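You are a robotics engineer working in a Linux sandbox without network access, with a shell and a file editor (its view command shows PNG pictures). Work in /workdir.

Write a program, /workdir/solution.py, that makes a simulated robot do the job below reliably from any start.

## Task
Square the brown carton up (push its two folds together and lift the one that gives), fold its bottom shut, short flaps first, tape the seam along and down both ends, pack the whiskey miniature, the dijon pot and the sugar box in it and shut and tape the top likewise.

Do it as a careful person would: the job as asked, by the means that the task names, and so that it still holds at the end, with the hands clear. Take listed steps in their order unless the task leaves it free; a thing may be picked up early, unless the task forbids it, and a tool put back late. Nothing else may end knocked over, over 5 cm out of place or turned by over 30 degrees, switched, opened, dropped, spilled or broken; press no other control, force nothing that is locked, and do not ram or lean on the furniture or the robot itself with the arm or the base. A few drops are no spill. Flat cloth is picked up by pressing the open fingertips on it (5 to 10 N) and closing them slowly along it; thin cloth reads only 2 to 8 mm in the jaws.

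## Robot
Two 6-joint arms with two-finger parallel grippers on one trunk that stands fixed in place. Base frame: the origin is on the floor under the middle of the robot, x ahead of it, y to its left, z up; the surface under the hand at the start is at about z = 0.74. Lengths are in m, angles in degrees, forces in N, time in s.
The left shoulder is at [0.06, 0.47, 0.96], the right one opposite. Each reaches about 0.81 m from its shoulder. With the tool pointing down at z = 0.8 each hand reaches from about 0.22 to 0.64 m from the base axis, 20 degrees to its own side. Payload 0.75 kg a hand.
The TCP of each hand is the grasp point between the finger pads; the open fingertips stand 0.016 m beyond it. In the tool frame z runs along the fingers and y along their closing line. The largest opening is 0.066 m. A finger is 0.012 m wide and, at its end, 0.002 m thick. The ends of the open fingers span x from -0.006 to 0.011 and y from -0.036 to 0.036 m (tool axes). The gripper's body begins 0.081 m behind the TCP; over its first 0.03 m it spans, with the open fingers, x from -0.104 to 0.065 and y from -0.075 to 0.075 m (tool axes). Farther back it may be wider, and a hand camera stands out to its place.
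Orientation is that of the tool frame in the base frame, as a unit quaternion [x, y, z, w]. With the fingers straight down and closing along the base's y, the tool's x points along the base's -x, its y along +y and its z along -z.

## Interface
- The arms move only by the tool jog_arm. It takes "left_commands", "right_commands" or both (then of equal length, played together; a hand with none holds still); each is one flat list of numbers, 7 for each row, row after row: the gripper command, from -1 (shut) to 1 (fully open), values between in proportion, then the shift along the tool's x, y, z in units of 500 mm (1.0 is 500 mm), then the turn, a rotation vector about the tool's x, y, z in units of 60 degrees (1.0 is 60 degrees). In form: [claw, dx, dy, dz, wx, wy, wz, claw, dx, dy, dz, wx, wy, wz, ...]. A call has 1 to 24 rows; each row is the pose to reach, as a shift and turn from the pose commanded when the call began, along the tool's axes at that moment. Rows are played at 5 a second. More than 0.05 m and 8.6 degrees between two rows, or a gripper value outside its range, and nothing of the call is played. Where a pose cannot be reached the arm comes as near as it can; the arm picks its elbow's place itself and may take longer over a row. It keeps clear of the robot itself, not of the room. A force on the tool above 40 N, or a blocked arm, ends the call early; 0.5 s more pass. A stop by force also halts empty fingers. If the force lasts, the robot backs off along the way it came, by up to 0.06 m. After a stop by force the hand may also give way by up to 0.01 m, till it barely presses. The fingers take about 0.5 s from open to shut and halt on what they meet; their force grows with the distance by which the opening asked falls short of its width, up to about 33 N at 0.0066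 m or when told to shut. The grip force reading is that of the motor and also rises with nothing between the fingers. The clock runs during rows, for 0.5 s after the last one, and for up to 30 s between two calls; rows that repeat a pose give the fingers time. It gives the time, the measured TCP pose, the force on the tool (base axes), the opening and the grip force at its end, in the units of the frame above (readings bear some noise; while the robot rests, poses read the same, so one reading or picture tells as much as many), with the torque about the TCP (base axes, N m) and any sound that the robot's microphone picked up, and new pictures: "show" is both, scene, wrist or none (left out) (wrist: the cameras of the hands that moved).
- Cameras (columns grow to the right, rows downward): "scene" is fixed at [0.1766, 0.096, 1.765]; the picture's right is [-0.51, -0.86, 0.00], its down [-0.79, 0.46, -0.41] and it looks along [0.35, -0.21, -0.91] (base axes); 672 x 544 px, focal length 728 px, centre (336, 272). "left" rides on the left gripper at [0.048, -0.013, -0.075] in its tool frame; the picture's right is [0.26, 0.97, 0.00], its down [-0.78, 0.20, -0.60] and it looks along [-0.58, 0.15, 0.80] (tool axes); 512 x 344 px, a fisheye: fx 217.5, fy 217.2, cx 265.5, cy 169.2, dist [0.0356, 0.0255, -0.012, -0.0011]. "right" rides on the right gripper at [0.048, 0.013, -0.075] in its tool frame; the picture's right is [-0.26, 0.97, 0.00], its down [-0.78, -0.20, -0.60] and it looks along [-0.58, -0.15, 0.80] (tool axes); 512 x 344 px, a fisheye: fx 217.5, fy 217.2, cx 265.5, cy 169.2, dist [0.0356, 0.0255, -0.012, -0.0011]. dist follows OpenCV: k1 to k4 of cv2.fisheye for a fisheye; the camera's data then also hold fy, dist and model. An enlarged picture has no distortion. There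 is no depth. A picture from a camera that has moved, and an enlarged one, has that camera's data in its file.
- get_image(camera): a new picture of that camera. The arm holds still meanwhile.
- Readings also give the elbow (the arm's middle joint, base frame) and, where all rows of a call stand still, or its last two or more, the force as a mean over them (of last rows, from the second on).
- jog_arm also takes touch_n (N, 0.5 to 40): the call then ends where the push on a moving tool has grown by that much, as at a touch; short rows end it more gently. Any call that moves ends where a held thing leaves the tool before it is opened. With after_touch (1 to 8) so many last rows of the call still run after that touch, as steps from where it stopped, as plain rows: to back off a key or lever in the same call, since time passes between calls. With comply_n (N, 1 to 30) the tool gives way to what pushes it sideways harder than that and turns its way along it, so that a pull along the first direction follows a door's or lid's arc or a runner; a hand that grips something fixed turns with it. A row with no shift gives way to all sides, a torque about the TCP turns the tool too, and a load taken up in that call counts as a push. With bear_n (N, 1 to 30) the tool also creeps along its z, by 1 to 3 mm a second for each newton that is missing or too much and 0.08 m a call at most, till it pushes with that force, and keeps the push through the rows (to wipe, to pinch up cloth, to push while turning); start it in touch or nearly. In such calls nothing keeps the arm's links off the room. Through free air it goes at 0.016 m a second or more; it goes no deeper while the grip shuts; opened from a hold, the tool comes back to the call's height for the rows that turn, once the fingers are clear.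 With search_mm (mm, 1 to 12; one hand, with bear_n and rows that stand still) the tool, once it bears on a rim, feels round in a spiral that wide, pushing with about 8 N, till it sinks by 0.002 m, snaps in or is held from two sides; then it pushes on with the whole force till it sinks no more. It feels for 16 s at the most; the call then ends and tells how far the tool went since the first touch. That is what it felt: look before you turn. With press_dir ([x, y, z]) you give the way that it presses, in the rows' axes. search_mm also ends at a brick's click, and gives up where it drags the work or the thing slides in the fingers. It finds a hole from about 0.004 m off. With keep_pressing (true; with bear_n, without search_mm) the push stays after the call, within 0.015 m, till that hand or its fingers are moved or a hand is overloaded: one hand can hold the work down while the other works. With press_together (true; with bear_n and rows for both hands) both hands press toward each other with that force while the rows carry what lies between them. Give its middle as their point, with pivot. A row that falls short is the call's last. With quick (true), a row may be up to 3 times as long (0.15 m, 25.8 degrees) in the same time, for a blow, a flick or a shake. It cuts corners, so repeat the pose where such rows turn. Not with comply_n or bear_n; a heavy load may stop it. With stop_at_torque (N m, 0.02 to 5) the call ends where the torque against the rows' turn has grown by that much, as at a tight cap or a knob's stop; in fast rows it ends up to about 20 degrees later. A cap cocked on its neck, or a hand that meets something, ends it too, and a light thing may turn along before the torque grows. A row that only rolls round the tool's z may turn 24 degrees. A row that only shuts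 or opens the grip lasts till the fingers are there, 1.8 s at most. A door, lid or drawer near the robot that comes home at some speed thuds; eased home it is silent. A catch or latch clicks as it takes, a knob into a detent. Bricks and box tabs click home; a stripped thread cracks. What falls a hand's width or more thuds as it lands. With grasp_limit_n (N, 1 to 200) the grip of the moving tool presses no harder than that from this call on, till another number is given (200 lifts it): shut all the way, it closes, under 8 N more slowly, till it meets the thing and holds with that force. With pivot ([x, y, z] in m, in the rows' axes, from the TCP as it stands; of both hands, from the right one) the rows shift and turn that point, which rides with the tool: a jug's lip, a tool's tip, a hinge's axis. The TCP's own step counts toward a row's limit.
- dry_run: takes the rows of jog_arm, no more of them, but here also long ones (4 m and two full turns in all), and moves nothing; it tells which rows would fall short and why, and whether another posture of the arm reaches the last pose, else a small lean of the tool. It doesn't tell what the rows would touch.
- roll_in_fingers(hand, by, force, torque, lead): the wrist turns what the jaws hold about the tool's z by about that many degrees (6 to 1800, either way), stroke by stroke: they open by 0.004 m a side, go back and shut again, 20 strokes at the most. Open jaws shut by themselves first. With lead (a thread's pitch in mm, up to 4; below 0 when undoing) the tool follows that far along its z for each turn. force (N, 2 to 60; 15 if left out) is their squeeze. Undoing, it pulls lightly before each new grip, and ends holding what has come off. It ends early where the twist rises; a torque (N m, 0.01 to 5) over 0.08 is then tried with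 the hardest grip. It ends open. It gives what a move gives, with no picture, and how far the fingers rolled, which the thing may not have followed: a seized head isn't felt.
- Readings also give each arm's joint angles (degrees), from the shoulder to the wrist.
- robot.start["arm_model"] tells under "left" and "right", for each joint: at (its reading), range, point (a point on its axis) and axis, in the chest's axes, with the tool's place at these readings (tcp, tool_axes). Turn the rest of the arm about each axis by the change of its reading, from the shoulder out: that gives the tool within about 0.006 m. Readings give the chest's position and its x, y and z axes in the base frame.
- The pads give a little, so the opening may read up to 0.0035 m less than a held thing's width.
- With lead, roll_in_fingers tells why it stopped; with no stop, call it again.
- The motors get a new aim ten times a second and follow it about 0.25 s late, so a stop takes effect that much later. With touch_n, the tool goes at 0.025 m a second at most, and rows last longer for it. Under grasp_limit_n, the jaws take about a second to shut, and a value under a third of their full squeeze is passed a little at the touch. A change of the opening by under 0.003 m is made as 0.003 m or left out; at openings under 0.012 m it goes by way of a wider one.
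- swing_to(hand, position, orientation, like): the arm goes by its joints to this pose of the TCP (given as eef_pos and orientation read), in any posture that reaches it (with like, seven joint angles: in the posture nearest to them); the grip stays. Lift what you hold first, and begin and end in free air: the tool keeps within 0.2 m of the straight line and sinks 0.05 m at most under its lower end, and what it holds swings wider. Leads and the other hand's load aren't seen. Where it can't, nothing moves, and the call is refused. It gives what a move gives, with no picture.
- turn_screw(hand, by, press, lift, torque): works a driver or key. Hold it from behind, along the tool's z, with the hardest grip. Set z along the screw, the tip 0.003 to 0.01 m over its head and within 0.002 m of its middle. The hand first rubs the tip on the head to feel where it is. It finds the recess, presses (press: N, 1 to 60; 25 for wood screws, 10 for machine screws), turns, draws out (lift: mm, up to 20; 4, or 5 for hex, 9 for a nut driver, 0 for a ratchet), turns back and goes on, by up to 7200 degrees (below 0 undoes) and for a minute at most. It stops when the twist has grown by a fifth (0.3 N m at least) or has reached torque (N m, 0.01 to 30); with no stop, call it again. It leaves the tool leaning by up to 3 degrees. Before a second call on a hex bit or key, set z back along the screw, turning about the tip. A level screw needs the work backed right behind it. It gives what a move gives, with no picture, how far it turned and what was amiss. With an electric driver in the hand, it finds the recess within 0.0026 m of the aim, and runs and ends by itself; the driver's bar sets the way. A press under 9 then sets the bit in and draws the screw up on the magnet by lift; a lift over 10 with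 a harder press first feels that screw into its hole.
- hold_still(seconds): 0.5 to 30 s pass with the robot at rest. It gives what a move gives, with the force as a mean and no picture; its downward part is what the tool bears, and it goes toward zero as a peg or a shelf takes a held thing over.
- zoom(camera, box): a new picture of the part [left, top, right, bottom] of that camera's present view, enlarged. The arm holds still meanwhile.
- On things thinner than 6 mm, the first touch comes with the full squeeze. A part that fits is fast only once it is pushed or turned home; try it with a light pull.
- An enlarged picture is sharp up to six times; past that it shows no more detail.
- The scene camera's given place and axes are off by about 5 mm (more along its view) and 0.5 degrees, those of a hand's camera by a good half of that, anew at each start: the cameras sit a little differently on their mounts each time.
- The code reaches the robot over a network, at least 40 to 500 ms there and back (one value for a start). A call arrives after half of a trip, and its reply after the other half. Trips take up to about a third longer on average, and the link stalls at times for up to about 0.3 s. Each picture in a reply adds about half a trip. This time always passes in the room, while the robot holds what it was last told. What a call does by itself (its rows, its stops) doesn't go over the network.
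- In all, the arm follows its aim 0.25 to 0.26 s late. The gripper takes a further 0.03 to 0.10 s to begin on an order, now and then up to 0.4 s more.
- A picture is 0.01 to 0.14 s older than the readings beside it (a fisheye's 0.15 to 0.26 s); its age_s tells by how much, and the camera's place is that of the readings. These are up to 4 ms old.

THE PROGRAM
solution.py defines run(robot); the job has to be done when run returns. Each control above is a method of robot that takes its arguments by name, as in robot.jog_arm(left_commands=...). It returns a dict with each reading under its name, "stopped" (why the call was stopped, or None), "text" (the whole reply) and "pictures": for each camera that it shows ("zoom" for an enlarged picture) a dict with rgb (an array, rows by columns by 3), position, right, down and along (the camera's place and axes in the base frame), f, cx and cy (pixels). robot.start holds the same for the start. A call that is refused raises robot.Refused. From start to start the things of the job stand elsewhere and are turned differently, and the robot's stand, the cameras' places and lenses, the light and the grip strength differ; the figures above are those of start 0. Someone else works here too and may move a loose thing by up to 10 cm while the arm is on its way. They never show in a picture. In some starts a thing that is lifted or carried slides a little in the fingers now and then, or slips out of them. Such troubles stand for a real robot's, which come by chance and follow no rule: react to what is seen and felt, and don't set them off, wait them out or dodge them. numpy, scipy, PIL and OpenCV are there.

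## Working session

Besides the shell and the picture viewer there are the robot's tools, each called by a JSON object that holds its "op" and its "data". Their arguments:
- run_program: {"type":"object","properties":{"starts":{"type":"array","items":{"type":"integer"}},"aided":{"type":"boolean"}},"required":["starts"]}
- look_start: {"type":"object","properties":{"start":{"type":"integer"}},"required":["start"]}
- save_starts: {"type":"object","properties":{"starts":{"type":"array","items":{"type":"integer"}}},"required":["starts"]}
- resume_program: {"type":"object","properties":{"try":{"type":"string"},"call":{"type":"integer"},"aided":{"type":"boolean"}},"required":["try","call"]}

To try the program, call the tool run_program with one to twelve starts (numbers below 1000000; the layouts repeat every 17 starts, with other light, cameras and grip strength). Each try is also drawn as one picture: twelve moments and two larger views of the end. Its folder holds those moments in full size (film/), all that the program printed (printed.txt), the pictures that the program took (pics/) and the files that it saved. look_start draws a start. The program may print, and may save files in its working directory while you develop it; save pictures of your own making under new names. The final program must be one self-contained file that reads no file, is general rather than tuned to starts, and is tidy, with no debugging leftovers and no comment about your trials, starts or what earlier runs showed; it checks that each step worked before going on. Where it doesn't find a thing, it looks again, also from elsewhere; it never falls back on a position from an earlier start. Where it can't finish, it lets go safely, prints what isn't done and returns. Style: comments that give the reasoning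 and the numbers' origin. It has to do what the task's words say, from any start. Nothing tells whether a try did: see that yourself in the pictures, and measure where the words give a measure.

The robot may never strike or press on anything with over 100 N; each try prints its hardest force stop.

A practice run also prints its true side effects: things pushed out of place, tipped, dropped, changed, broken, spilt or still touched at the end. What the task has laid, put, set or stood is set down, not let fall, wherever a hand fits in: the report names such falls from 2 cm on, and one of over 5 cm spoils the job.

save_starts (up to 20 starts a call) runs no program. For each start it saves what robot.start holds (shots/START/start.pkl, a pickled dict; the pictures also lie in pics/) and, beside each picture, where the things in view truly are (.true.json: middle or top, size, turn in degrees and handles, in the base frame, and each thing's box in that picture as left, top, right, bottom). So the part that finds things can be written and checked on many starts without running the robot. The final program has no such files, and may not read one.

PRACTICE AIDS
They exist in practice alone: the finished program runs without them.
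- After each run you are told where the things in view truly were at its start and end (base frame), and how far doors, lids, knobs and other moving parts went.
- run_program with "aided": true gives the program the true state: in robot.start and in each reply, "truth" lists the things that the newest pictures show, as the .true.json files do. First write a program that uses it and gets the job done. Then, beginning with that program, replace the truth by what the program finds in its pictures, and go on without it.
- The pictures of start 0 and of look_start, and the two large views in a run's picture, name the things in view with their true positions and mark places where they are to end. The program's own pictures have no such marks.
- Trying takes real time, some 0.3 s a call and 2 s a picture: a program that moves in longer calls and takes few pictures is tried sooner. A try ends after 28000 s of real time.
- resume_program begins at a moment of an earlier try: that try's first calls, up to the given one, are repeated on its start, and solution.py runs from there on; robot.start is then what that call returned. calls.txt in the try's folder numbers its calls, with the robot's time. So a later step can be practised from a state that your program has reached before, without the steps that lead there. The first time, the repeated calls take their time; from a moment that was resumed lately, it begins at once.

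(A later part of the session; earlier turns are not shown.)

```bash
cd /workdir && cat dev/steps.py dev/shim.py dev/go.py dev/exp.py build.sh last.sh lastpics.sh
```

```text
from base import *
GOODS=('whiskey miniature','dijon pot','sugar box')
def ang(b):
    for k in ('left wall','right wall'):
        if k in b.fresh: return b.fresh[k]['now']
def clear_true(b):
    names=sorted(GOODS,key=lambda n:-b.truth[n]['centre'][1])
    for n,dest in zip(names,([0.36,0.6],[0.46,0.58],[0.42,0.48])):
        t=b.truth[n]; p=np.array(t['centre']); rad=unit([*(p-SHOULDER['left'])[:2],0]); y=np.cross(Z,rad)
        if n=='sugar box':
            y2=rot(Z,t['yaw'])@Y; y=y2*np.sign(y2@y)
        r=np.hypot(*(p-SHOULDER['left'])[:2]); R=aim(-Z,y); tilt=np.clip((r-0.5)/0.2*55,0,40)
        if n=='sugar box': tilt*=np.sign(-R[:,0]@rad)
        R=rot(y,-tilt)@R
        P=pose([p[0],p[1],t['foot_top_z'][0]+0.04],R)
        b.go(left=shift(P,[0,0,0.12]),gl=1); b.reach(left=P); b.go(gl=-1,hold=3)
        b.by(left=[0,0,0.1])
        a=np.degrees(np.arctan2(dest[1]-.47,dest[0]-.06)-np.arctan2(rad[1],rad[0]))
        Q=pose([*dest,0.782],rot(Z,a)@R)
        b.go(left=shift(Q,[0,0,0.1])); b.go(left=Q,step=0.015); b.go(gl=1,hold=2); b.by(left=[0,0,0.12])
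def touch(b,h,d=0.03,n=6):
    b.by(**{h:[0,0,-0.004]},step=0.004)
    return b.by(**{h:[0,0,-d]},step=0.003,touch_n=n)
def drag_true(b,to):
    c=np.array(b.truth['back wall']['centre'])
    RR=rot(X,20)@DOWN
    p=np.array([c[0],c[1]+0.1,0.765])
    b.go(right=tip(p+[0,0,0.05],RR),gr=-1); b.go(right=tip(p+[0,0,0.015],RR)); touch(b,'right'); b.by(right=[0,0,-0.001])
    b.by(right=[to[0]-c[0],to[1]-0.14-c[1],0],step=0.015); b.by(right=[0,0,0.06],show='wrist')
def square_true(b,hh=0.008,push=0.055):
    c=np.array(b.truth['back wall']['centre']); x=c[0]; A=c[1]+0.24; C=c[1]-0.1
    L=lambda y,z,t=35: tip([x,y,z],rot(X,-t)@DOWN)
    R=lambda y,z,t=35: tip([x,y,z],rot(X,t)@DOWN)
    b.go(left=L(A+0.012,0.85),right=R(C-0.015,0.85),gl=-1,gr=-1)
    b.reach(left=L(A+0.012,0.775),right=R(C-0.015,0.775))
    z={}
    for h,F in (('left',L),('right',R)):
        touch(b,h); z[h]=0.752+b.at(h)[2,3]-F(0,0.752)[2,3]
    print(z)
    b.go(left=L(A+0.012,z['left']-0.001))
    zr=z['right']+hh; y0=C-0.005
    b.reach(right=R(y0-0.01,zr+0.004)); b.reach(right=R(y0,zr))
    b.go(right=R(C+push,zr),step=0.006,show='wrist'); print(ang(b),b.force('right').round(0),b.truth['back wall']['centre'])
    b.by(right=[0,0,0.022],step=0.004,show='wrist'); print('lift',ang(b),b.force('right').round(0))
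    def arc(th):
        o=np.interp(th,[10,30],[push,0.04])
        return R(C+o+0.14*(1-np.cos(np.radians(th))),zr-0.003+0.14*np.sin(np.radians(th)),np.interp(th,[20,80],[35,45]))
    for th in (20,35,60,80):
        b.go(right=arc(th),step=0.008,show='wrist'); print(th,ang(b),b.force('right').round(0))
    la=lambda f: L(A+0.012-0.2*(1-np.cos(np.radians(f))),z['left']+0.2*np.sin(np.radians(f)),np.interp(f,[0,20],[35,45]))
    for f in (10,25,35,42,46):
        b.go(left=la(f),right=arc(min(88,80+f/3)),step=0.008,show='wrist'); print(f,ang(b),b.force('left').round(0),b.force('right').round(0))
    b.go(left=[la(f) for f in (40,30,20,10)],step=0.008,show='wrist'); print(ang(b))
    b.go(left=shift(la(2),[0,0.005,0]),right=shift(arc(84),[0,-0.01,0]),step=0.008,show='wrist'); print(ang(b))
    b.by(left=[0,0.04,0.02],right=[0,-0.04,0.02],step=0.008,show='both'); print('free',ang(b),b.truth['back wall']['centre'],b.truth['left wall']['centre'])
def chk(h,Ts,tag='',near=None):
    qs=[]; Ts=seq(Ts); P=[Ts[0]]
    for A,B in zip(Ts,Ts[1:]): P+=[blend(A,B,t) for t in np.linspace(0,1,9)[1:]]
    for T in P:
        q=ik(h,T,near)
        if q is None: print(tag,h,'OUT',T[:3,3].round(3)); return
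        qs.append(q); near=q
    qs=np.array(qs); bad=((qs<LO)|(qs>HI)).any()
    print(tag,h,'LIMIT' if bad else 'ok',' '.join(f'{a:.0f}..{b:.0f}' for a,b in zip(qs.min(0),qs.max(0))))
def box_true(b):
    """carton frame: origin in the middle of the walls, x along the long walls (to the left wall), y front->back wall, z bottom->top"""
    T=b.fresh; g=lambda k:np.array(T[k]['centre'])
    walls={'left':'left wall','right':'right wall','back':'back wall','front':'brown carton'}
    have={k:g(v) for k,v in walls.items() if v in T}
    if 'left' in have and 'right' in have: c=(have['left']+have['right'])/2; ex=unit(have['left']-have['right'])
    else: c=ex=None
    ez=None
    for k in ('left wall','right wall','back wall'):
        if k in T: ez=-np.array(T[k]['axis'])
    if c is None:
        f=[v for k,v in T.items() if k.startswith(('back ','front ')) and 'flap' in k]
        if not f or ez is None: return None
        s={'back bottom':-1,'front bottom':1,'back top':1,'front top':-1}[f[0]['name'][13:-5]]
        ex=s*np.array(f[0]['axis']); ey=np.cross(ez,ex)
        c=np.mean([have[k]-o for k,o in (('left',0.1018*ex),('right',-0.1018*ex),('back',0.0718*ey),('front',-0.0718*ey)) if k in have],0)
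    ez=unit(ez-ex*(ez@ex)); return pose(c,np.column_stack([ex,np.cross(ez,ex),ez]))
def hold_pose(h,c,roll,tilt,gap_,yaw=0):
    """open fingertips on the carton's end walls; roll turns about y"""
    s=-SGN[h]
    R=rot(Y,roll)@rot(X,-s*-tilt)@aim(-s*Y,s*X)
    T=tip(np.asarray(c)+s*gap_*Y,R)
    return about(T,c,Z,yaw)
def stand_true(b,to):
    b.look('wrist'); B=box_true(b); c=B[:3,3]; print(B.round(3))
    H=lambda c,r,t,g: {h:hold_pose(h,c,r,t,g) for h in SIDES}
    b.by(left=[0,0.03,0.1],right=[0,-0.03,0.0],gl=1,gr=-1)
    b.go(**H(c+[0,0,0.05],0,30,0.16))
    b.reach(**H(c,0,12,0.125))
    b.go(**H(c,0,12,0.095),step=0.004,show='both'); b.show('left'); b.show('right'); print(b.angles())
    to=np.array([*to,0.873])
    W=[H(p,r,t,0.095) for p,r,t in ((c+[0,0,0.03],0,8),(to+[0,0,0.05],0,0),(to+[0,0,0.05],30,0),(to+[0,0,0.05],60,0),(to+[0,0,0.05],90,0),(to+[0,0,0.01],90,0))]
    b.go(**{h:[w[h] for w in W] for h in SIDES},step=0.012,show='both'); b.show('left'); b.show('right'); print(b.angles(),box_true(b).round(3))
    b.go(**H(to-[0,0,0.002],90,0,0.095),step=0.004)
    b.go(**H(to,90,0,0.14),step=0.008,show='both'); print(b.angles(),box_true(b).round(3))
def short_true(b,B,tops=(135,),r=0.048):
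    up=Z; ex=B[:3,0]; rim=B[:3,3]+Z*0.047
    def F(h,a,off=0.006):
        s=-SGN[h]; out=s*ex*np.sign(ex[1]); ax=np.cross(out,Z)   # turning up about ax goes inward
        piv=rim+out*0.100; Rf=rot(ax,a)
        t=np.interp(a,[0,45,90,135],[70,55,40,35])
        z=-(np.cos(np.radians(t))*Z+np.sin(np.radians(t))*out); R=aim(z,ax)
        if R[2,0]<0: R=aim(z,-ax)
        return tip(piv+Rf@(r*Z+off*out),R)
    return F
def flap_pose(B,out,half,hz,a,off=0.006,r=0.048,along=0.0,tilts=(70,55,40,35)):
    out=unit(out); ax=np.cross(out,Z); piv=B[:3,3]+Z*hz+out*half+along*ax
    t=np.interp(a,[0,45,90,135],tilts)
    z=-(np.cos(np.radians(t))*Z+np.sin(np.radians(t))*out); R=aim(z,ax)
    if R[2,0]<0: R=aim(z,-ax)
    return tip(piv+rot(ax,a)@(r*Z+off*out),R)
def flat(v): return unit([v[0],v[1],0])
def toward(v,d): v=flat(v); return v*np.sign(v@d)
def yaw_true(b,to):
    b.look('wrist'); B=box_true(b); c=B[:3,3]; out=toward(B[:3,1],-X)
    P=pose(c+out*0.0718+Z*(0.051+0.05),aim(-Z,-out))
    a=np.degrees(np.arctan2(-1,0)-np.arctan2(out[1],out[0]))%360
    Q=shift(about(P,c,Z,a),[to[0]-c[0],to[1]-c[1],0.002])
    chk('right',[b.want['right'],shift(P,[0,0,0.05]),P,Q],near=b.q('right'))
    b.by(left=[0,0.1,0.05],right=[0,0,0.08])
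    b.go(right=shift(P,[0,0,0.05]),gr=1); b.reach(right=P); b.go(gr=-1,hold=2)
    b.go(right=[shift(about(P,c,Z,a*t),[(to[0]-c[0])*t,(to[1]-c[1])*t,0.003]) for t in np.linspace(0,1,7)],step=0.012)
    b.go(gr=0.5,hold=2); b.by(right=[0,0,0.05],show='wrist'); print(b.angles(),box_true(b).round(3))
GRIP=pose([-0.200,0.0345,-0.003],DOWN)
def gun_pose(nose,th,ph):
    R=rot(Z,-ph)@rot(Y,th); t=np.radians(th)
    return pose([nose[0],nose[1],0.752+0.029*np.cos(t)+0.011*np.sin(t)],R)
def gun_take(b):
    b.go(right=pose([0.40,-0.45,0.95],DOWN),gr=1,show='wrist')
    c=np.array(b.truth['red tape gun']['centre']); n=c[:2]+[0.1425,-0.0515]
    P=gun_pose(n,0,0)@GRIP
    b.go(right=shift(P,[0,0,0.06]),gr=0.4); b.reach(right=P); b.go(gr=-1,hold=3,show='wrist'); gun_true(b,P=True)
    m=np.array([0.42,n[1]]); k=np.array([0.42,max(n[1],-0.52)])
    W=[(n,t,0) for t in (5,10,20,30,40)]+[(m,40,0)]+[(m,40,p) for p in range(10,91,10)]+[(k,40,90)]+[(k,t,90) for t in range(45,91,5)]
    W=[gun_pose(*w)@GRIP for w in W]; chk('right',W,near=b.q('right'))
    for a,z in ((0,5),(5,6),(6,15),(15,26)):
        b.go(right=W[a:z],step=0.015,show='wrist'); gun_true(b,P=True)
    b.by(right=[0,0,0.1],show='both'); gun_true(b,P=True); b.show('right')
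    return W
class Tape:
    def __init__(s,b,Tg=None):
        s.b=b; B=box_true(b); s.c=B[:3,3]; s.ex=toward(B[:3,0],X); s.ey=np.cross(Z,s.ex)
        s.Tg=inv(pose([-0.196,-0.029,-0.009],DOWN)) if Tg is None else Tg
        s.R0=np.column_stack([-Z,s.ex,-s.ey])
    def P(s,u,w,psi,v=0): return pose(s.c+s.ex*u+s.ey*v+Z*(0.053+w),rot(s.ey,-psi)@s.R0)@s.Tg
    def rep(s,tag):
        b=s.b; g=gun_true(b); B=box_true(b); hd=b.last['text'].count('rip')
        if g is None: print(tag,'no gun'); return
        c=s.c if B is None else B[:3,3]
        d=g[:3,3]-c; a=b.at('right'); a=a@inv(s.Tg)
        print(tag,np.round([d@s.ex,d@s.ey,d[2]-0.053],3),'psi',round(np.degrees(np.arctan2(g[:3,0]@s.ex,-g[2,0]))),round(np.degrees(np.arctan2(a[:3,0]@s.ex,-a[2,0]))),'F',b.force('right').round(0),'o',b.opening('right'),'box',(1000*(c-s.c)).round(0))
def view(b,h,eye,c,half=100):
    eye=np.asarray(eye,float); z=unit(c-eye); R=aim(z,np.cross(Z,z))
    if R[2,0]<0: R=R@rot(Z,180)
    R=R@rot(Y,50); T=pose(eye-R@[0.048,0,-0.075],R)
    b.go(**{h:T},show='wrist'); p=b.last['pictures'][h]; u=project(p,c)
    b.call('zoom',camera=h,box=[float(v) for v in (max(0,u[0]-half),max(0,u[1]-half*.7),min(512,u[0]+half),min(344,u[1]+half*.7))])
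def view(b,h,eye,c,half=70,via=None):
    eye=np.asarray(eye,float); z=unit(c-eye); R0=aim(z,np.cross(Z,z))
    if R0[2,0]<0: R0=R0@rot(Z,180)
    R=R0@rot(Y,15); T=pose(eye-R@[0.048,0,-0.075],R)
    q=ik(h,T,flip=0)
    if via is not None: b.go(**{h:pose(via,b.want[h][:3,:3])})
    b.swing(h,shift(T,[0,0,0.05]),like=q); b.go(**{h:T},show='wrist'); p=b.last['pictures'][h]; u=project(p,c)
    b.call('zoom',camera=h,box=[float(v) for v in (max(0,u[0]-half),max(0,u[1]-half*.7),min(512,u[0]+half),min(344,u[1]+half*.7))])
def inspect(b,c,ex):
    ey=np.cross(Z,ex)
    b.by(left=[0,0.06,0.08],gl=1)
    view(b,'left',c-ex*0.21+ey*0.12+Z*0.09,c-ex*0.1+Z*0.03,55)
    b.by(left=[0,0.08,0.12])
    view(b,'left',c+ex*0.17+ey*0.17+Z*0.07,c+ex*0.1+Z*0.03,45)
def gun_back(b,n):
    m=np.array([0.42,n[1]]); k=np.array([0.42,max(n[1],-0.52)])
    W=[(n,t,0) for t in (0,5,10,20,30,40)]+[(m,40,0)]+[(m,40,p) for p in range(10,91,10)]+[(k,40,90)]+[(k,t,90) for t in range(45,91,5)]
    W=[shift(gun_pose(*w)@GRIP,[0,0,0.004]) for w in W][::-1]
    b.go(right=shift(W[0],[0,0,0.12])); b.go(right=shift(W[0],[0,0,0.03]),show='wrist'); gun_true(b,P=True)
    for a,z in ((0,11),(11,21),(21,22),(22,27)):
        b.go(right=W[a:z],step=0.015,show='wrist'); gun_true(b,P=True); print(b.force('right').round(0))
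    b.go(gr=0.4,hold=3); b.by(right=[0,0,0.1],show='both'); print(b.truth['red tape gun'])
def flip_true(b,to,half=0.0735,sq=0.005):
    b.look('both'); B=box_true(b); c=B[:3,3]; print(B.round(3)); yaw=np.degrees(np.arctan(B[1,0]/B[0,0]))
    g0=c-Z*0.02
    H=lambda c,r,t,g,y=0: {h:hold_pose(h,c,180-r,-t,g,y) for h in SIDES}
    P=H(g0+[0,0,0.06],0,20,0.16,yaw)
    for h in SIDES: b.swing(h,P[h],like=ik(h,P[h],flip=0))
    b.go(gl=1,gr=-1)
    b.reach(**H(g0,0,12,half+0.02,yaw))
    b.go(**H(g0,0,12,half-sq,yaw),step=0.004,show='both'); b.show('left'); b.show('right'); print(b.angles())
    up=np.array([*to,0.925]); end=np.array([*to,0.825])
    W=[H(g0+[0,0,0.03],0,12,half-sq,yaw),H(up,0,0,half-sq)]+[H(up,r,0,half-sq) for r in range(30,181,30)]+[H(end+[0,0,0.02],180,-12,half-sq)]
    for h in SIDES: chk(h,[w[h] for w in W],near=b.q(h))
    for a,z in ((0,2),(2,5),(5,8),(8,9)):
        b.go(**{h:[w[h] for w in W[a:z]] for h in SIDES},step=0.012,show='both'); b.show('left'); b.show('right'); print(box_true(b)[:3,2:].T.round(3))
    b.go(**H(end-[0,0,0.002],180,-12,half-sq),step=0.004)
    b.go(**H(end,180,-14,half+0.04),step=0.008,show='both'); print(b.angles(),box_true(b).round(3))

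def out_pose(B,out,half,hz,a,r=0.05,lean=None,along=0.0,off=0.006):
    """shut fingertip on the inner face of a flap that is bent outward by a"""
    out=unit(out); ax=np.cross(out,Z); piv=B[:3,3]+Z*hz+out*half+along*ax
    R=aim(-Z,ax if lean is None else lean[0])
    if lean is not None: R=lean[1]@R
    return tip(piv+rot(ax,-a)@(r*Z-off*out),R)
def Bnow(b):
    b.look('both'); B=box_true(b); ex=toward(B[:3,0],X); return pose(B[:3,3],np.column_stack([ex,np.cross(Z,ex),Z]))
def rep(b,tag=''):
    B=box_true(b); print(tag,' '.join(a for a in b.angles().split() if 'T=' in a),None if B is None else f"{B[:3,3].round(3)} yaw {np.degrees(np.arctan(B[1,0]/B[0,0])):.1f} tilt {np.degrees(np.arccos(abs(B[2,2]))):.1f}")
def splay_true(b,to):
    B=Bnow(b); G=tip([0.02,-0.0718,0.0505-0.012],aim(-Z,Y))
    b.by(left=[0,0.05,0.03])
    b.go(right=shift(B@G,[0,0,0.11]),gr=0.5); b.reach(right=B@G); b.go(gr=-1,hold=2)
    B=pose([*to,B[2,3]]); b.go(right=shift(B@G,[0,0,-0.001]),step=0.01,show='both'); rep(b,'placed')
    F=lambda a,off=0.006: out_pose(B,-X,0.1018,0.0465,a,lean=(X,rot(X,-20)),off=off)
    b.go(left=shift(F(0,0.02),[0,0,0.07])); b.reach(left=F(0,0.02))
    for a in (0,30,60,85):
        b.go(left=F(a),step=0.008,show='wrist'); rep(b,a)
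    b.by(left=[0,0,0.06],show='wrist'); rep(b,'free')
    b.go(gr=0.5,hold=2); b.by(right=[0,0,0.12]); B=Bnow(b); ey=B[:3,1]
    H=lambda a,off=0.006: {h:out_pose(B,-SGN[h]*ey,0.0718,0.0505,a,lean=(-SGN[h]*X,rot(X,SGN[h]*25)),off=off) for h in SIDES}
    b.go(**{h:shift(T,[0,0,0.07]) for h,T in H(0,0.022).items()},gr=-1); b.reach(**H(0,0.022))
    for a in (0,30,60,90):
        b.go(**H(a),step=0.008,show='wrist'); rep(b,a)
    b.by(left=[0,0,0.07],right=[0,0,0.07],show='both'); rep(b,'free')
def pack_true(b):
    B=Bnow(b); b.by(right=[0,-0.15,0.03]); b.by(left=[0,0.1,0.05])
    b.go(left=pose([0.38,0.55,1.0],rot(Z,-90)@DOWN),gl=1,show='wrist')
    for n,slot,hh in (('sugar box',(0.0,0.0),0.06),('dijon pot',(-0.058,-0.034),0.052),('whiskey miniature',(-0.06,0.038),0.045)):
        t=b.truth[n]; p=np.array(t['centre']); R=rot(X,-8)@rot(Z,-90)@DOWN; print(n,p,t['yaw'],R[:,0].round(1))
        Rp=R
        if n=='sugar box':
            y2=rot(Z,t['yaw'])@Y; Rp=rot(Z,(t['yaw']-90+90)%180-90)@R
        P=pose([p[0],p[1],t['foot_top_z'][0]+hh],Rp)
        b.go(left=shift(P,[0,0,0.1]),gl=1); b.reach(left=P); b.go(gl=-1,hold=3); w=b.opening('left'); print(w)
        Q=B@pose([*slot,0],R); Q[2,3]=0.760+hh
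        up=lambda T:pose([*T[:2,3],1.02],T[:3,:3])
        chk('left',[up(P),up(Q),Q],near=b.q('left'))
        b.go(left=[up(P),up(Q)]); b.reach(left=shift(Q,[0,0,0.1])); b.go(left=shift(Q,[0,0,0.012]),step=0.015); b.go(left=Q,step=0.004,show='both'); b.show('left'); rep(b); print(b.truth[n]['centre'],b.truth[n]['tilt'])
        b.go(gl=min(1,(w+0.012)/0.033-1),hold=2); b.go(left=up(Q),step=0.015,show='both'); rep(b); print(b.truth[n]['centre'],b.truth[n]['tilt'])
FOLD=[(0.075,0.018),(0.05,0.03),(0.025,0.043),(0.006,0.048),(-0.019,0.046),(-0.037,0.035),(-0.046,0.017),(-0.048,0.002)]
def open_pose(h,B,out,o,u,op,back,side):
    """leading fingertip at (o,u) from the hinge; closing line along out"""
    ex=B[:3,0]; piv=B[:3,3]+Z*0.0465+out*0.1018
    R=rot(B[:3,1],-back)@rot(ex,SGN[h]*side)@aim(-Z,-SGN[h]*ex)
    d=R[:,1]*np.sign(R[:,1]@out)
    return tip(piv+out*o+Z*u+d*op/2,R)
def close_true(b):
    B=Bnow(b); ex,ey=B[:3,0],B[:3,1]
    far=lambda o,u,op=0.058,back=0: open_pose('left',B,ex,o,u,op,back,25)
    near=lambda o,u,op=0.04,back=0: open_pose('right',B,-ex,o,u,op,back,25)
    Wn=[near(o,u,back=k) for (o,u),k in zip(FOLD,(15,15,15,15,12,8,4,0))]
    Wf=[far(min(o,0.012),max(u,0.045) if o>0 else u,back=k) for (o,u),k in zip(FOLD,(25,25,25,25,18,10,4,0))]
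    chk('left',[shift(Wf[0],[0,0,0.06])]+Wf,near=b.q('left')); chk('right',Wn,near=b.q('right'))
    b.go(left=shift(Wf[0],[0,0.03,0.06]),right=shift(Wn[0],[0,-0.05,0.07]),gl=0.058/0.033-1,gr=0.04/0.033-1)
    b.reach(left=Wf[0],right=Wn[0])
    for a,z in ((1,4),(4,6),(6,8)):
        b.go(left=Wf[a:z],right=Wn[a:z],step=0.008,show='both'); rep(b,z)
    b.go(left=far(-0.049,-0.022),right=near(-0.048,-0.018),step=0.005,show='both'); rep(b,'down'); b.show('right')
    for op in (0.045,0.03,0.02,0.014):
        b.go(left=far(0.008-op,-0.022,op),gl=op/0.033-1,hold=2,show='wrist'); rep(b,op)
    b.go(left=far(0.012-0.05,-0.022,0.05),gl=0.5,hold=1); b.by(left=[0,0.02,0.08],step=0.01,show='both'); rep(b,'free')
    F=lambda h,o,u: tip(B[:3,3]+Z*(0.0505+u)-SGN[h]*ey*(0.0718+o)-ex*0.0,flap_pose(B,-SGN[h]*ey,0,0,max(0,np.degrees(np.arctan2(-o,u))))[:3,:3])
    W=[F('left',*p) for p in FOLD+[(-0.048,-0.01)]]
    b.by(left=[-0.05,0.15,0.02],gl=-1); b.go(left=shift(W[0],[0,0.02,0.05])); b.reach(left=W[0])
    for a,z in ((1,4),(4,6),(6,9)):
        b.go(left=W[a:z],step=0.008,show='both'); rep(b,z)
    b.by(right=[0,-0.02,0.05],step=0.01); b.by(right=[0.03,-0.15,0.03],gr=-1,show='both'); rep(b,'r off')
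    V=[F('right',*p) for p in FOLD+[(-0.048,-0.01)]]
    b.go(right=shift(V[0],[0,-0.02,0.05])); b.reach(right=V[0])
    for a,z in ((1,4),(4,6),(6,9)):
        b.go(right=V[a:z],step=0.008,show='both'); rep(b,z)
    b.go(left=W[3:-1][::-1],right=V[3:-1][::-1],step=0.012,show='both'); rep(b,'free'); b.by(left=[0,0.05,0.05],right=[0,-0.05,0.05])


# ===================== development shim (not part of the final file) =====================
import pickle, os, sys, time, traceback
np.set_printoptions(precision=3, suppress=True, linewidth=170)
class Spy:
    def __init__(s, robot):
        s.r = robot; s.start = robot.start; s.Refused = robot.Refused; s.truth = {}; s.fresh = {}; s.n = 0; s.note(robot.start)
    def note(s, r):
        if 'time_s' in r: s.time = r['time_s']
        if r.get('truth'):
            s.fresh = {t['name'].replace('brown carton ', ''): t for t in r['truth']}; s.truth.update(s.fresh)
        s.last = r
    def __getattr__(s, name):
        f = getattr(s.r, name)
        def g(**kw):
            r = f(**kw); s.n += 1; s.note(r)
            if r.get('stopped') and 'as was asked' not in r['stopped']: print('  [stop]', s.n, r['stopped'][:110])
            return r
        return g
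    def angles(s):
        return ' '.join(sorted(k.replace(' flap', '').replace(' bottom', 'B').replace(' top', 'T').replace(' wall', 'W') + f'={t["now"]:.0f}' for k, t in s.fresh.items() if 'now' in t))

def box_true(T):
    g=lambda k:np.array(T[k]['centre'])
    walls={'left':'left wall','right':'right wall','back':'back wall','front':'brown carton'}
    have={k:g(v) for k,v in walls.items() if v in T}
    if 'left' in have and 'right' in have: return (have['left']+have['right'])/2, unit(have['left']-have['right'])
    if 'back' in have and 'front' in have and 'back wall' in T:
        ez=-np.array(T['back wall']['axis']); return (have['back']+have['front'])/2, np.cross(unit(have['back']-have['front']),ez)
    return None,None
SPY=None
def note(tag=''):
    if not SPY.fresh: return print(' ',tag,'#',SPY.n)
    c,ex=box_true(SPY.fresh); B=JOB.bench.sight.carton
    e='' if c is None else f"true {c.round(3)} yaw {wrap(heading(ex),180):.1f} err {((B[:3,3]-c)*1e3).round(0)} {wrap(heading(B[:3,0])-heading(ex),180):.1f}"
    print(' ',tag,'#',SPY.n,e,SPY.angles())
def peek(tag='',cam='scene'):
    SPY.get_image(camera=cam); note(tag)
def hand(arm,tag=''):
    print(' ',tag,arm.name[0],'p',arm.pose[:3,3].round(3),'lag',((arm.pose-arm.goal)[:3,3]*1e3).round(0),'F',arm.force.round(0),'o',arm.opening)
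_learn=Sight.learn
def learn(self,pic,*a,**k):
    r=_learn(self,pic,*a,**k); QS.append(f"{pic['camera'][0]}{self.quality:.2f}{'' if r else '!'}"); return r
Sight.learn=learn; QS=[]
_inspect=Bench.inspect
def inspect_(self,*a,**k):
    QS.clear()
    try: return _inspect(self,*a,**k)
    finally: note(f"inspect {' '.join(QS)} skew {self.skew:.0f} {[int(v) for v in self.upper.values()]}")
Bench.inspect=inspect_
class Pick(pickle.Pickler):
    def persistent_id(s,o):
        if isinstance(o,Spy): return ('spy','')
        if isinstance(o,type) and globals().get(o.__name__) is o and o.__module__ not in ('builtins','numpy'): return ('cls',o.__name__)
class Unpick(pickle.Unpickler):
    def persistent_load(s,p): return SPY if p[0]=='spy' else globals()[p[1]]
def drive(robot,until=99):
    global SPY,JOB
    SPY=Spy(robot); first=0; key=lambda r:f"/workdir/state/job/{r['time_s']:.1f}_{r['left_eef_pos'][0]:.4f}_{r['right_eef_pos'][1]:.4f}.pkl"
    os.makedirs('/workdir/state/job',exist_ok=True)
    if robot.start['time_s']>0:
        JOB,first,SPY.n=Unpick(open(key(robot.start),'rb')).load()
    else: JOB=Job(SPY)
    for i,(name,step) in list(enumerate(JOB.steps()))[first:until]:
        t0=time.time()
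        try: step()
        except Trouble as e:
            print('TROUBLE in',name,'#',SPY.n,':',e); peek(); return False
        r=JOB.bench.rig.call('hold_still',seconds=0.5); Pick(open(key(r),'wb')).dump((JOB,i+1,SPY.n))
        print(f"DONE {i} {name[:22]} #{SPY.n} t={r['time_s']:.0f} real {time.time()-t0:.0f}")
    return True
def run(robot):
    drive(robot)
def run(robot):
    spy=Spy(robot); rig=Rig(spy); L,R=rig.arms; out=[]; g=np.random.default_rng(1)
    def shot(cam,tag):
        r=rig.call('get_image',camera=cam); a=L if cam=='left' else R
        out.append(dict(tag=tag,cam=cam,pic=r['pictures'][cam],q=a.q.copy(),drag=a.drag.copy(),reading=a.reading.copy(),truth=dict(spy.fresh)))
    park={L:pose([0.28,0.45,1.1],DOWN),R:pose([0.25,-0.75,1.1],rot(Z,-30)@DOWN)}
    rig.go(park)
    shot('scene','scene'); T=dict(spy.truth)
    c=np.array(T['back wall']['centre'])+[0,0.07,0]
    for a in (L,R):
        n=0
        while n<18:
            eye=c+[g.uniform(-0.14,0.08),a.out[1]*g.uniform(-0.08,0.3),g.uniform(0.24,0.32)]
            P=a.viewing(c,eye,rot(Z,g.uniform(-110,110))@Y)
            if not a.easy(P) or put(P,HULL)[:,2].min()<0.88: continue
            rig.travel({a:P},height=0.88); shot(a.name,'flat'); n+=1
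        rig.travel({a:park[a]})
    key=f"{T['back wall']['centre'][0]:.3f}"
    os.makedirs('/workdir/state/many',exist_ok=True)
    pickle.dump(dict(start={k:v for k,v in robot.start.items() if k!='pictures'},shots=out,truth=dict(spy.truth)),open(f'/workdir/state/many/{key}.pkl','wb'))
#!/bin/bash
# build.sh [exp]  : solution.py = parts (+ shim + experiment)
cd /workdir
if [ -z "$1" ]; then cat src/*.py > solution.py; else cat src/*.py dev/shim.py dev/$1.py > solution.py; fi
python3 -m py_compile solution.py && wc -l solution.py
#!/bin/bash
ls -d /workdir/runs/* | sort -V | tail -${1:-1}
#!/bin/bash
# lastpics.sh n cols width [pattern]
D=${RUN:-$(/workdir/last.sh)}
python3 /workdir/mont.py /workdir/v/a.png ${2:-3} ${3:-520} $(ls $D/pics/*.png | grep -E "${4:-.}" | tail -${1:-3})
tail -1 $D/calls.txt
```

```bash
cd /workdir && for r in 033 034 036 037 038 042; do echo "=== $r"; awk '/^def run/{p=1} p' runs/${r}_start5/solution.py | tail -40; tail -32 runs/${r}_start5/printed.txt | cut -c1-170; done
```

```text
=== 033
def run(robot):
    b=start(robot,'short')
    b.look('wrist'); B=box_true(b); c=B[:3,3]
    b.by(left=[0,0.1,0.1],right=[0,-0.03,0.08])
    for h in ('right','left'):
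        out=toward(B[:3,0],-SGN[h]*Y); piv=c+out*0.1018+Z*0.047
        def P(op,dz,t=10):
            z=-(np.cos(np.radians(t))*Z+np.sin(np.radians(t))*out); R=aim(z,-SGN[h]*out)
            return tip(piv+out*(0.009-op/2*np.cos(np.radians(t)))+Z*dz,R)
        chk(h,[b.want[h],P(0.066,0.06),P(0.066,-0.025)],near=b.q(h))
        b.go(**{h:P(0.066,0.07),'g'+h[0]:1}); b.reach(**{h:P(0.066,0.04)})
        b.go(**{h:P(0.066,-0.022)},step=0.006,show='wrist'); print(b.angles(),b.force(h).round(0))
        for op in (0.05,0.04,0.03,0.022,0.016):
            b.go(**{h:P(op,-0.022),'g'+h[0]:op/0.033-1},hold=2,show='wrist'); print(op,b.opening(h),b.last[h+'_gripper_force'],b.angles(),b.force(h).round(0))
        b.look('both')
        b.go(**{h:P(0.05,-0.022),'g'+h[0]:0.5},hold=1); b.go(**{h:P(0.05,0.05)},step=0.01,show='wrist'); print('free',b.angles(),box_true(b)[:3,3])
        b.by(**{h:out*0.15+Z*0.03})
    b.save('pinched')
 right ok 15..41 10..31 61..104 7..77 68..84 39..71
backB=-2 backT=0 backW=89 frontB=-1 frontT=1 leftB=68 leftT=0 leftW=91 rightB=111 rightW=91 [3. 1. 7.]
0.05 0.0504 2.0 backB=-1 backT=0 backW=90 frontB=-1 frontT=1 leftB=68 leftT=0 leftW=90 rightB=114 rightW=90 [11. 11. -0.]
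0.04 0.0394 3.1 backB=-1 backT=0 backW=91 frontB=-1 frontT=1 leftB=68 leftT=0 leftW=89 rightB=122 rightW=89 [12. 11.  0.]
0.03 0.0304 2.7 backB=-1 backT=0 backW=91 frontB=-1 frontT=1 leftB=68 leftT=0 leftW=89 rightB=130 rightW=89 [12. 11.  1.]
  stopped: row 3 (right hand): the held thing left the tool; the commanded pose is no
0.022 0.0226 2.6 backB=-1 backT=0 backW=92 frontB=-1 frontT=1 leftB=68 leftT=0 leftW=88 rightB=138 rightW=88 [-1.  0. -0.]
0.016 0.0166 5.0 backB=-1 backT=0 backW=92 frontB=-1 frontT=1 leftB=67 leftT=0 leftW=88 rightB=148 rightW=88 [ 6.  5. -1.]
free backB=-1 backT=0 backW=93 frontB=-1 frontT=1 leftB=67 leftT=0 leftW=87 rightB=95 rightW=87 [ 0.4275 -0.039   0.873 ]
 left ok 12..45 9..40 43..101 7..75 73..90 43..74
backB=-1 backT=0 backW=93 frontB=-1 frontT=1 leftB=114 leftT=0 leftW=87 rightB=84 rightT=-0 rightW=87 [ 2. -2.  8.]
0.05 0.0502 0.7 backB=-1 backT=0 backW=93 frontB=-1 frontT=1 leftB=118 leftT=0 leftW=87 rightB=84 rightT=-0 rightW=87 [ 14. -15.   3.]
0.04 0.0388 2.1 backB=-1 backT=0 backW=93 frontB=-1 frontT=1 leftB=124 leftT=0 leftW=87 rightB=84 rightT=-0 rightW=87 [ 12. -14.   2.]
  stopped: row 3 (left hand): the held thing left the tool; the commanded pose is now
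0.03 0.0296 2.5 backB=-1 backT=0 backW=93 frontB=-1 frontT=1 leftB=134 leftT=0 leftW=87 rightB=84 rightT=-0 rightW=87 [-5.  4. -3.]
  stopped: row 3 (left hand): the held thing left the tool; the commanded pose is now
0.022 0.0198 4.9 backB=-1 backT=0 backW=93 frontB=-1 frontT=1 leftB=147 leftT=0 leftW=87 rightB=84 rightT=-0 rightW=87 [-3.  4. -2.]
0.016 0.0144 4.3 backB=-1 backT=0 backW=93 frontB=-1 frontT=1 leftB=156 leftT=0 leftW=87 rightB=84 rightT=-0 rightW=87 [ 13. -13.   2.]
free backB=-1 backT=0 backW=93 frontB=-1 frontT=1 leftB=98 leftW=87 rightB=84 rightT=-0 rightW=87 [ 0.427 -0.021  0.873]
SAVED pinched call 127 t 240.2
=== 034
def run(robot):
    b=start(robot,'pinched')
    yaw_true(b,[0.41,-0.04])
    B=box_true(b)
    F=lambda h,a,off=0.006: flap_pose(B,toward(B[:3,1],-SGN[h]*Y),0.0718,0.051,a,off,r=0.052)
    b.by(right=[0,-0.08,0.0])
    b.go(**{h:F(h,0,0.04) for h in SIDES},gl=-1,gr=-1)
    b.reach(**{h:F(h,0,0.012) for h in SIDES})
    for top in (90,105):
        r=b.go(**{h:[F(h,a) for a in range(0,top+1,5)] for h in SIDES},step=0.008,show='both'); print(top,b.angles(),b.force('left').round(0),b.force('right').round(0))
        if r['stopped']: return
        b.go(**{h:[F(h,a) for a in range(top,5,-10)] for h in SIDES},step=0.015,show='wrist'); print('   free',b.angles(),box_true(b)[:3,3])
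    B=box_true(b); c=B[:3,3]; ex=toward(B[:3,0],X)
    H=lambda dz: tip(c-ex*0.06+Z*(0.053+dz),aim(-Z*np.cos(.35)+ex*np.sin(.35),np.cross(Z,ex)))
    b.by(left=[0,0.02,0.06],right=[0,-0.15,0.05],gl=1,gr=1)
    chk('left',[b.want['left'],H(0.07),H(0)],near=b.q('left'))
    b.reach(left=H(0.07))
    for dz in (0.03,0.01,0.003,0):
        b.go(left=H(dz),step=0.005,show='wrist'); print(dz,b.angles(),b.force('left').round(0))
    b.look('both')
    b.save('held')
 right ok 25..56 10..42 32..86 -0..9 79..106 24..144
backB=-1 backT=1 backW=93 frontB=1 frontT=-1 leftB=98 leftT=0 leftW=87 rightB=84 rightT=-0 rightW=87 [[-1.     0.025  0.     0.41 ]
 [ 0.025  1.    -0.    -0.048]
 [ 0.     0.    -1.     0.873]
 [ 0.     0.     0.     1.   ]]
90 backB=81 backT=-1 backW=91 frontB=89 leftB=90 leftT=0 leftW=89 rightB=90 rightW=89 [-8. 15.  4.] [-9. -9.  2.]
   free backB=41 backW=90 frontB=45 leftB=88 leftT=0 leftW=90 rightB=86 rightW=90 [ 0.403 -0.062  0.873]
105 backB=90 backW=92 frontB=90 leftB=90 leftT=0 leftW=88 rightB=90 rightW=88 [-11.  16.  10.] [ -7. -12.  18.]
   free backB=47 backW=92 frontB=50 leftB=88 leftT=0 leftW=88 rightB=88 rightW=88 [ 0.403  -0.0585  0.873 ]
 left OUT [ 0.347 -0.045  1.015]
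  >> ['left hand out of reach, approached as far as the arm can: row 20 (row 20: the arm is stretched; short by 0.006 m and 3.0 degrees)']
0.03 backB=57 backW=92 frontB=50 leftB=88 leftT=0 leftW=88 rightB=88 rightT=-0 rightW=88 [ 2. -4.  6.]
0.01 backB=65 backW=92 frontB=51 leftB=88 leftT=0 leftW=88 rightB=89 rightT=-0 rightW=88 [  8. -23.   7.]
0.003 backB=69 backW=92 frontB=54 leftB=88 leftT=0 leftW=88 rightB=89 rightT=-0 rightW=88 [  7. -18.   7.]
0 backB=71 backW=92 frontB=56 leftB=88 leftT=0 leftW=88 rightB=89 rightT=-0 rightW=88 [  8. -21.   9.]
SAVED held call 154 t 297.9
=== 036
def run(robot):
    b=start(robot,'held')
    b.trim['left']=np.zeros(6)
    B=box_true(b); c=B[:3,3]; ex=toward(B[:3,0],X)
    H=lambda dz: tip(c-ex*0.065+Z*(0.053+dz),aim(-Z*np.cos(.65)+ex*np.sin(.65),np.cross(Z,ex)))
    b.reach(left=H(0.055))
    for dz in (0.02,0.005,0,-0.005):
        b.go(left=H(dz),step=0.005,show='wrist'); b.show('left'); print(dz,b.angles())
    gun_take(b)
    b.save('armed')
 l p=[ 0.33  -0.06   0.965] e=[ 2. -3.  6.] F=[-0. -5.  9.] o=0.0656
0.02 backB=63 backW=92 frontB=59 frontT=1 leftB=89 leftT=0 leftW=88 rightB=89 rightW=88
 l p=[ 0.331 -0.061  0.955] e=[ 3. -3. 11.] F=[-0. -8. 11.] o=0.0656
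0.005 backB=76 backW=92 frontB=69 frontT=-1 leftB=89 leftT=0 leftW=88 rightB=89 rightW=88
 l p=[ 0.331 -0.061  0.953] e=[ 3. -4. 14.] F=[-0. -6. 12.] o=0.0652
0 backB=79 backW=92 frontB=72 frontT=-1 leftB=89 leftT=0 leftW=88 rightB=89 rightW=88
 l p=[ 0.331 -0.061  0.951] e=[ 3. -4. 17.] F=[-0. -5. 14.] o=0.065
-0.005 backB=82 backW=92 frontB=75 frontT=-0 leftB=89 leftT=0 leftW=88 rightB=89 rightW=88
   roller [ 0.637 -0.466  0.781] nose [ 1.  0. -0.] in tool [-0.198 -0.034 -0.001]
 right ok -26..8 8..46 56..121 1..71 51..118 4..70
   roller [ 0.639 -0.463  0.777] nose [ 0.77  0.01 -0.63] in tool [-0.197 -0.03  -0.011]
   roller [ 0.424 -0.466  0.785] nose [ 0.79 -0.   -0.62] in tool [-0.196 -0.032 -0.016]
   roller [ 0.417 -0.472  0.778] nose [-0.01 -0.8  -0.6 ] in tool [-0.197 -0.031 -0.011]
   roller [ 0.419 -0.471  0.763] nose [-0.03 -0.03 -1.  ] in tool [-0.195 -0.029 -0.006]
   roller [ 0.422 -0.476  0.856] nose [-0.02 -0.05 -1.  ] in tool [-0.196 -0.029 -0.009]
 r p=[ 0.457 -0.464  1.05 ] e=[  3.  -2. -13.] F=[ -1.   1. -10.] o=0.0216
SAVED armed call 174 t 337.0
=== 037
def run(robot):
    b=start(robot,'armed')
    b.by(left=[0,0,-0.012],step=0.004); b.look('wrist'); print(b.angles()); b.show('left')
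    B=box_true(b); c=B[:3,3]; ex=toward(B[:3,0],X); ey=np.cross(Z,ex)
    G=gun_true(b); Tg=inv(G)@b.want['right']
    R0=np.column_stack([-Z,ex,-ey])
    P=lambda u,w,psi: pose(c+ex*u+Z*(0.053+w),rot(ey,-psi)@R0)@Tg
    def rep(tag):
        g=gun_true(b); 
        if g is None: print(tag,'no gun'); return
        d=g[:3,3]-c; print(tag,np.round([d@ex,d@ey,d[2]-0.053],3),g[:3,0].round(2),b.force('right').round(0),[k for k in b.fresh if 'tape' in k],box_true(b)[:3,3].round(3) if box_true(b) is not None else '')
    e=0.1035
    chk('right',[b.want['right'],P(e+0.04,0.05,8),P(e+0.04,-0.04,8),P(e,0.01,8),P(0,0.01,20)],near=b.q('right'))
    b.go(right=shift(P(e+0.04,0.05,8),[0,-0.15,0])); b.go(right=P(e+0.04,0.03,8)); b.go(right=P(e+0.035,-0.04,8),show='wrist'); rep('out')
    b.go(right=P(e+0.011,-0.04,8),step=0.004,show='wrist'); rep('near')
    b.go(right=P(e-0.004,-0.04,8),step=0.004,show='both'); rep('press')
    b.go(right=P(e-0.004,-0.005,8),step=0.004,show='both'); rep('up')
    b.go(right=[P(e-0.008,0.002,10),P(e-0.02,0.003,15),P(e-0.04,0.003,20)],step=0.004,show='both'); rep('edge')
    b.go(right=P(e-0.07,0.003,15),step=0.004,show='both'); rep('top'); print(b.angles())
    b.zoom(c+[0.08,0,0.05],0.1)
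    print(b.last['text'][-400:])
    b.save('taping')
backB=90 backW=92 frontB=86 leftB=90 leftT=0 leftW=88 rightB=90 rightW=88
 l p=[ 0.332 -0.062  0.944] e=[ 4. -5. 22.] F=[  1. -12.  20.] o=0.0648
 right ok -26..35 7..41 46..106 77..107 61..113 41..85
out [ 0.134 -0.003 -0.056] [ 0.12 -0.01 -0.99] [ 5.  3. -1.] ['red tape gun'] [ 0.403 -0.062  0.873]
near [ 0.117 -0.005 -0.055] [ 0.14 -0.02 -0.99] [19.  8. -6.] ['red tape gun'] [ 0.404 -0.061  0.873]
press [ 0.117 -0.005 -0.055] [ 0.19 -0.   -0.98] [20.  6. -7.] ['red tape gun'] [ 0.404 -0.061  0.873]
  >> ['heard: rip, rip']
up [ 0.115 -0.007 -0.023] [ 0.18 -0.01 -0.98] [  4.  -1. -11.] ['red tape gun'] [ 0.403 -0.061  0.873]
  >> ['heard: rip, rip']
edge [ 0.109 -0.005  0.005] [ 0.51  0.01 -0.86] [17.  6. -3.] ['red tape gun'] [ 0.403 -0.061  0.873]
  >> ['heard: rip']
top [0.079 0.004 0.013] [ 0.47  0.03 -0.88] [10.  5.  1.] ['red tape gun'] [ 0.403 -0.061  0.873]
backB=90 backW=92 frontB=88 leftB=90 leftT=0 leftW=88 rightB=90
1]
right_force: [9.5, 4.7, 0.9]
right_torque: [-0.12, -0.32, -0.12]
right_opening: 0.0244
right_gripper_force: 33.1
right_joint angles: [30.8, 15.9, 0.0, 96.2, 104.3, 63.9, 47.9]
right_elbow: [0.1801, -0.399, 1.232]
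right joints allow a turn about the tool's z of: [120.0, -220.0]
chest position: [-0.0002, -0.0, 0.96]
chest axes: [[1.0, 0.0, 0.0002], [0.0, 1.0, 0.0], [-0.0002, 0.0, 1.0]]
heard: rip
SAVED taping call 185 t 358.4
=== 038
def run(robot):
    b=start(robot,'taping')
    b.look('wrist'); t=Tape(b); P=t.P; e=0.1035; c,ex,ey=t.c,t.ex,t.ey
    t.rep('start')
    b.go(right=P(0.0,0.003,10),step=0.005,show='wrist'); t.rep('top')
    b.by(left=[0,0,0.04],step=0.008); b.by(left=[0,0.12,0.03],gl=-1,show='wrist'); print(b.angles()); t.rep('free')
    b.go(right=P(-0.03,0.003,10),step=0.005,show='wrist'); t.rep('top')
    H=lambda dz: tip(c+ex*0.03+ey*0.052+Z*(0.053+dz),aim(-Z*np.cos(.95)-ey*np.sin(.95),-ex)*[1,1,1])
    H0=H
    if H(0)[2,0]<0: H=lambda dz: H0(dz)@pose([0,0,0],rot(Z,180))
    chk('left',[b.want['left'],H(0.03)],near=b.q('left'))
    b.go(left=H(0.03)); b.go(left=H(-0.012),step=0.005,show='both'); b.show('left'); t.rep('held')
    for u,w,psi in ((-0.07,0.003,15),(-0.10,0.003,20),(-0.125,0.003,30)):
        b.go(right=P(u,w,psi),step=0.005,show='wrist'); t.rep(u)
    b.look('both'); b.save('end')
start [0.077 0.003 0.013] psi 27 16 F [ 4.  2. -1.] o 0.0244 box [0. 0. 0.]
  >> ['heard: rip']
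top [0.047 0.004 0.012] psi 23 12 F [10.  6.  5.] o 0.0242 box [0. 0. 0.]
backB=90 backT=1 backW=92 frontB=88 leftB=90 leftT=0 leftW=88 rightB=90 rightW=88
free [0.045 0.004 0.012] psi 23 12 F [8. 5. 5.] o 0.0242 box [0. 0. 0.]
  >> ['heard: rip']
top [0.019 0.004 0.012] psi 23 12 F [10.  6.  6.] o 0.0242 box [ 0. -1.  0.]
 left ok 39..70 17..29 76..89 -39..61 45..65 83..96
 l p=[0.435 0.001 0.942] e=[ 3. -4. 19.] F=[ 4. -1.  9.] o=0.0
held [0.019 0.004 0.012] psi 24 12 F [7. 4. 4.] o 0.0242 box [ 0. -1.  0.]
  >> ['heard: rip, rip']
-0.07 [-0.023  0.002  0.012] psi 27 16 F [8. 6. 5.] o 0.0242 box [-1. -1.  0.]
  >> ['heard: rip, rip']
-0.1 [-0.052  0.001  0.012] psi 33 21 F [9. 6. 2.] o 0.0242 box [-1. -1.  0.]
  >> ['heard: rip']
-0.125 [-0.084  0.001  0.011] psi 41 30 F [ 8.  7. -0.] o 0.024 box [-1. -1.  0.]
SAVED end call 196 t 384.3
=== 042
def run(robot):
    b=start(robot,'end')
    b.by(left=[0,0,-0.008],step=0.004,show='wrist'); t=Tape(b); P=t.P; e=0.1035; c,ex,ey=t.c,t.ex,t.ey
    for u,w,psi in ((-0.115,0.02,50),(-0.135,0.015,60),(-0.135,0.0,60),(-0.12,0,60),(-0.105,0,60),(-0.098,0,60),(-0.098,-0.02,60)):
        b.go(right=P(u,w,psi),step=0.004,show='wrist'); t.rep((u,w))
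    b.look('both'); b.save('down')
    for u,w,psi in ((-0.115,-0.02,60),(-0.135,-0.02,60),(-0.155,-0.02,60),(-0.175,-0.02,50),(-0.195,-0.02,40),(-0.21,-0.02,30)):
        b.go(right=P(u,w,psi),step=0.006,show='wrist'); t.rep((u,w))
    b.go(right=P(-0.18,0.05,20,-0.2))
    b.by(left=[0,0.04,0.06],gl=1)
    b.zoom(c+[-0.09,0,0.03],0.07)
    view(b,'left',[0.20,0.0,0.99],c+[-0.1,0,0.03],90)
(-0.115, 0.02) [-0.099  0.001  0.011] psi 52 49 F [ 5.  7. -5.] o 0.022 box [0. 0. 0.]
  >> ['heard: rip']
(-0.135, 0.015) [-0.128 -0.003 -0.008] psi 57 57 F [1. 1. 3.] o 0.0216 box [0. 0. 0.]
(-0.135, 0.0) [-0.128 -0.002 -0.021] psi 57 57 F [2. 2. 3.] o 0.0216 box [0. 0. 0.]
(-0.12, 0) [-0.114 -0.003 -0.024] psi 57 57 F [-6. -9. -1.] o 0.0216 box [0. 0. 0.]
(-0.105, 0) [-0.116 -0.002 -0.035] psi 53 56 F [-10.  -8.  -2.] o 0.0224 box [ 1. -1.  0.]
  >> ['heard: rip']
(-0.098, 0) [-0.116  0.    -0.043] psi 50 56 F [-10.  -8.  -2.] o 0.0226 box [ 1. -1.  0.]
(-0.098, -0.02) [-0.116 -0.001 -0.064] psi 49 55 F [-3.  1.  3.] o 0.0228 box [ 1. -1.  0.]
SAVED down call 205 t 401.1
(-0.115, -0.02) [-0.121 -0.006 -0.057] psi 52 57 F [  5.   9. -10.] o 0.0228 box [ 1. -1.  0.]
(-0.135, -0.02) [-0.141 -0.007 -0.057] psi 52 57 F [  4.   9. -11.] o 0.0228 box [ 1. -1.  0.]
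(-0.155, -0.02) [-0.161 -0.008 -0.057] psi 52 58 F [  3.   9. -11.] o 0.0228 box [ 1. -1.  0.]
(-0.175, -0.02) [-0.185 -0.005 -0.054] psi 42 48 F [ -0.   1. -14.] o 0.0228 box [ 1. -1.  0.]
  >> ['heard: snap']
(-0.195, -0.02) [-0.21  -0.004 -0.052] psi 32 38 F [ -1.   1. -13.] o 0.0228 box [ 1. -1.  0.]
(-0.21, -0.02) [-0.229 -0.001 -0.047] psi 22 28 F [  0.   2. -13.] o 0.0228 box [ 1. -1.  0.]
  >> ['left hand out of reach, approached as far as the arm can: row 8 (row 8: joint 4 at its end (1 is at the shoulder); short by 0.014 m and 6.0 degrees)']
```

```bash
cd /workdir && cat runs/059_start17/printed.txt | cut -c1-220 && ls runs/059_start17 runs/059_start17/film | head -40; nproc; free -g | head -2
```

```text
DONE 0 finding the carton #68 t=106 real 49
DONE 1 setting the goods asid #167 t=269 real 81
  inspect l0.72 r0.73 s0.86 skew 0 [0, 0, 0, 0] # 204  backB=0 backT=0 backW=178 frontB=0 frontT=0 leftB=0 leftT=0 leftW=2
  inspect l0.81 r0.63 s0.87 skew 5 [-3, 0, 0, 0] # 235 true [ 0.431 -0.071  0.825] yaw 82.7 err [-2.  3. -1.] 0.2 backB=0 backT=0 backW=95 frontB=0 frontT=0 leftB=0 leftT=0 leftW=85 rightB=0 rightT=-0 rightW=85
DONE 2 squaring the carton up #236 t=384 real 64
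  inspect l0.70 r0.73 s0.77 skew 2 [0, 0, 0, 0] # 257 true [ 0.43  -0.043  0.873] yaw -90.0 err [-3.  3.  0.] 0.3 backB=0 backT=0 backW=91 frontB=0 frontT=0 leftB=0 leftT=0 leftW=89 rightB=0 rightT=-0 rightW=89
DONE 3 standing it bottom up #258 t=428 real 26
runs/059_start17:
calls.txt
film
film.png
pics
printed.txt
solution.py

runs/059_start17/film:
00_0s.png
01_22s.png
02_53s.png
03_86s.png
04_110s.png
05_134s.png
06_167s.png
07_209s.png
08_262s.png
09_313s.png
10_378s.png
11_428s.png
2
               total        used        free      shared  buff/cache   available
Mem:               3           0           3           0           0           3
```

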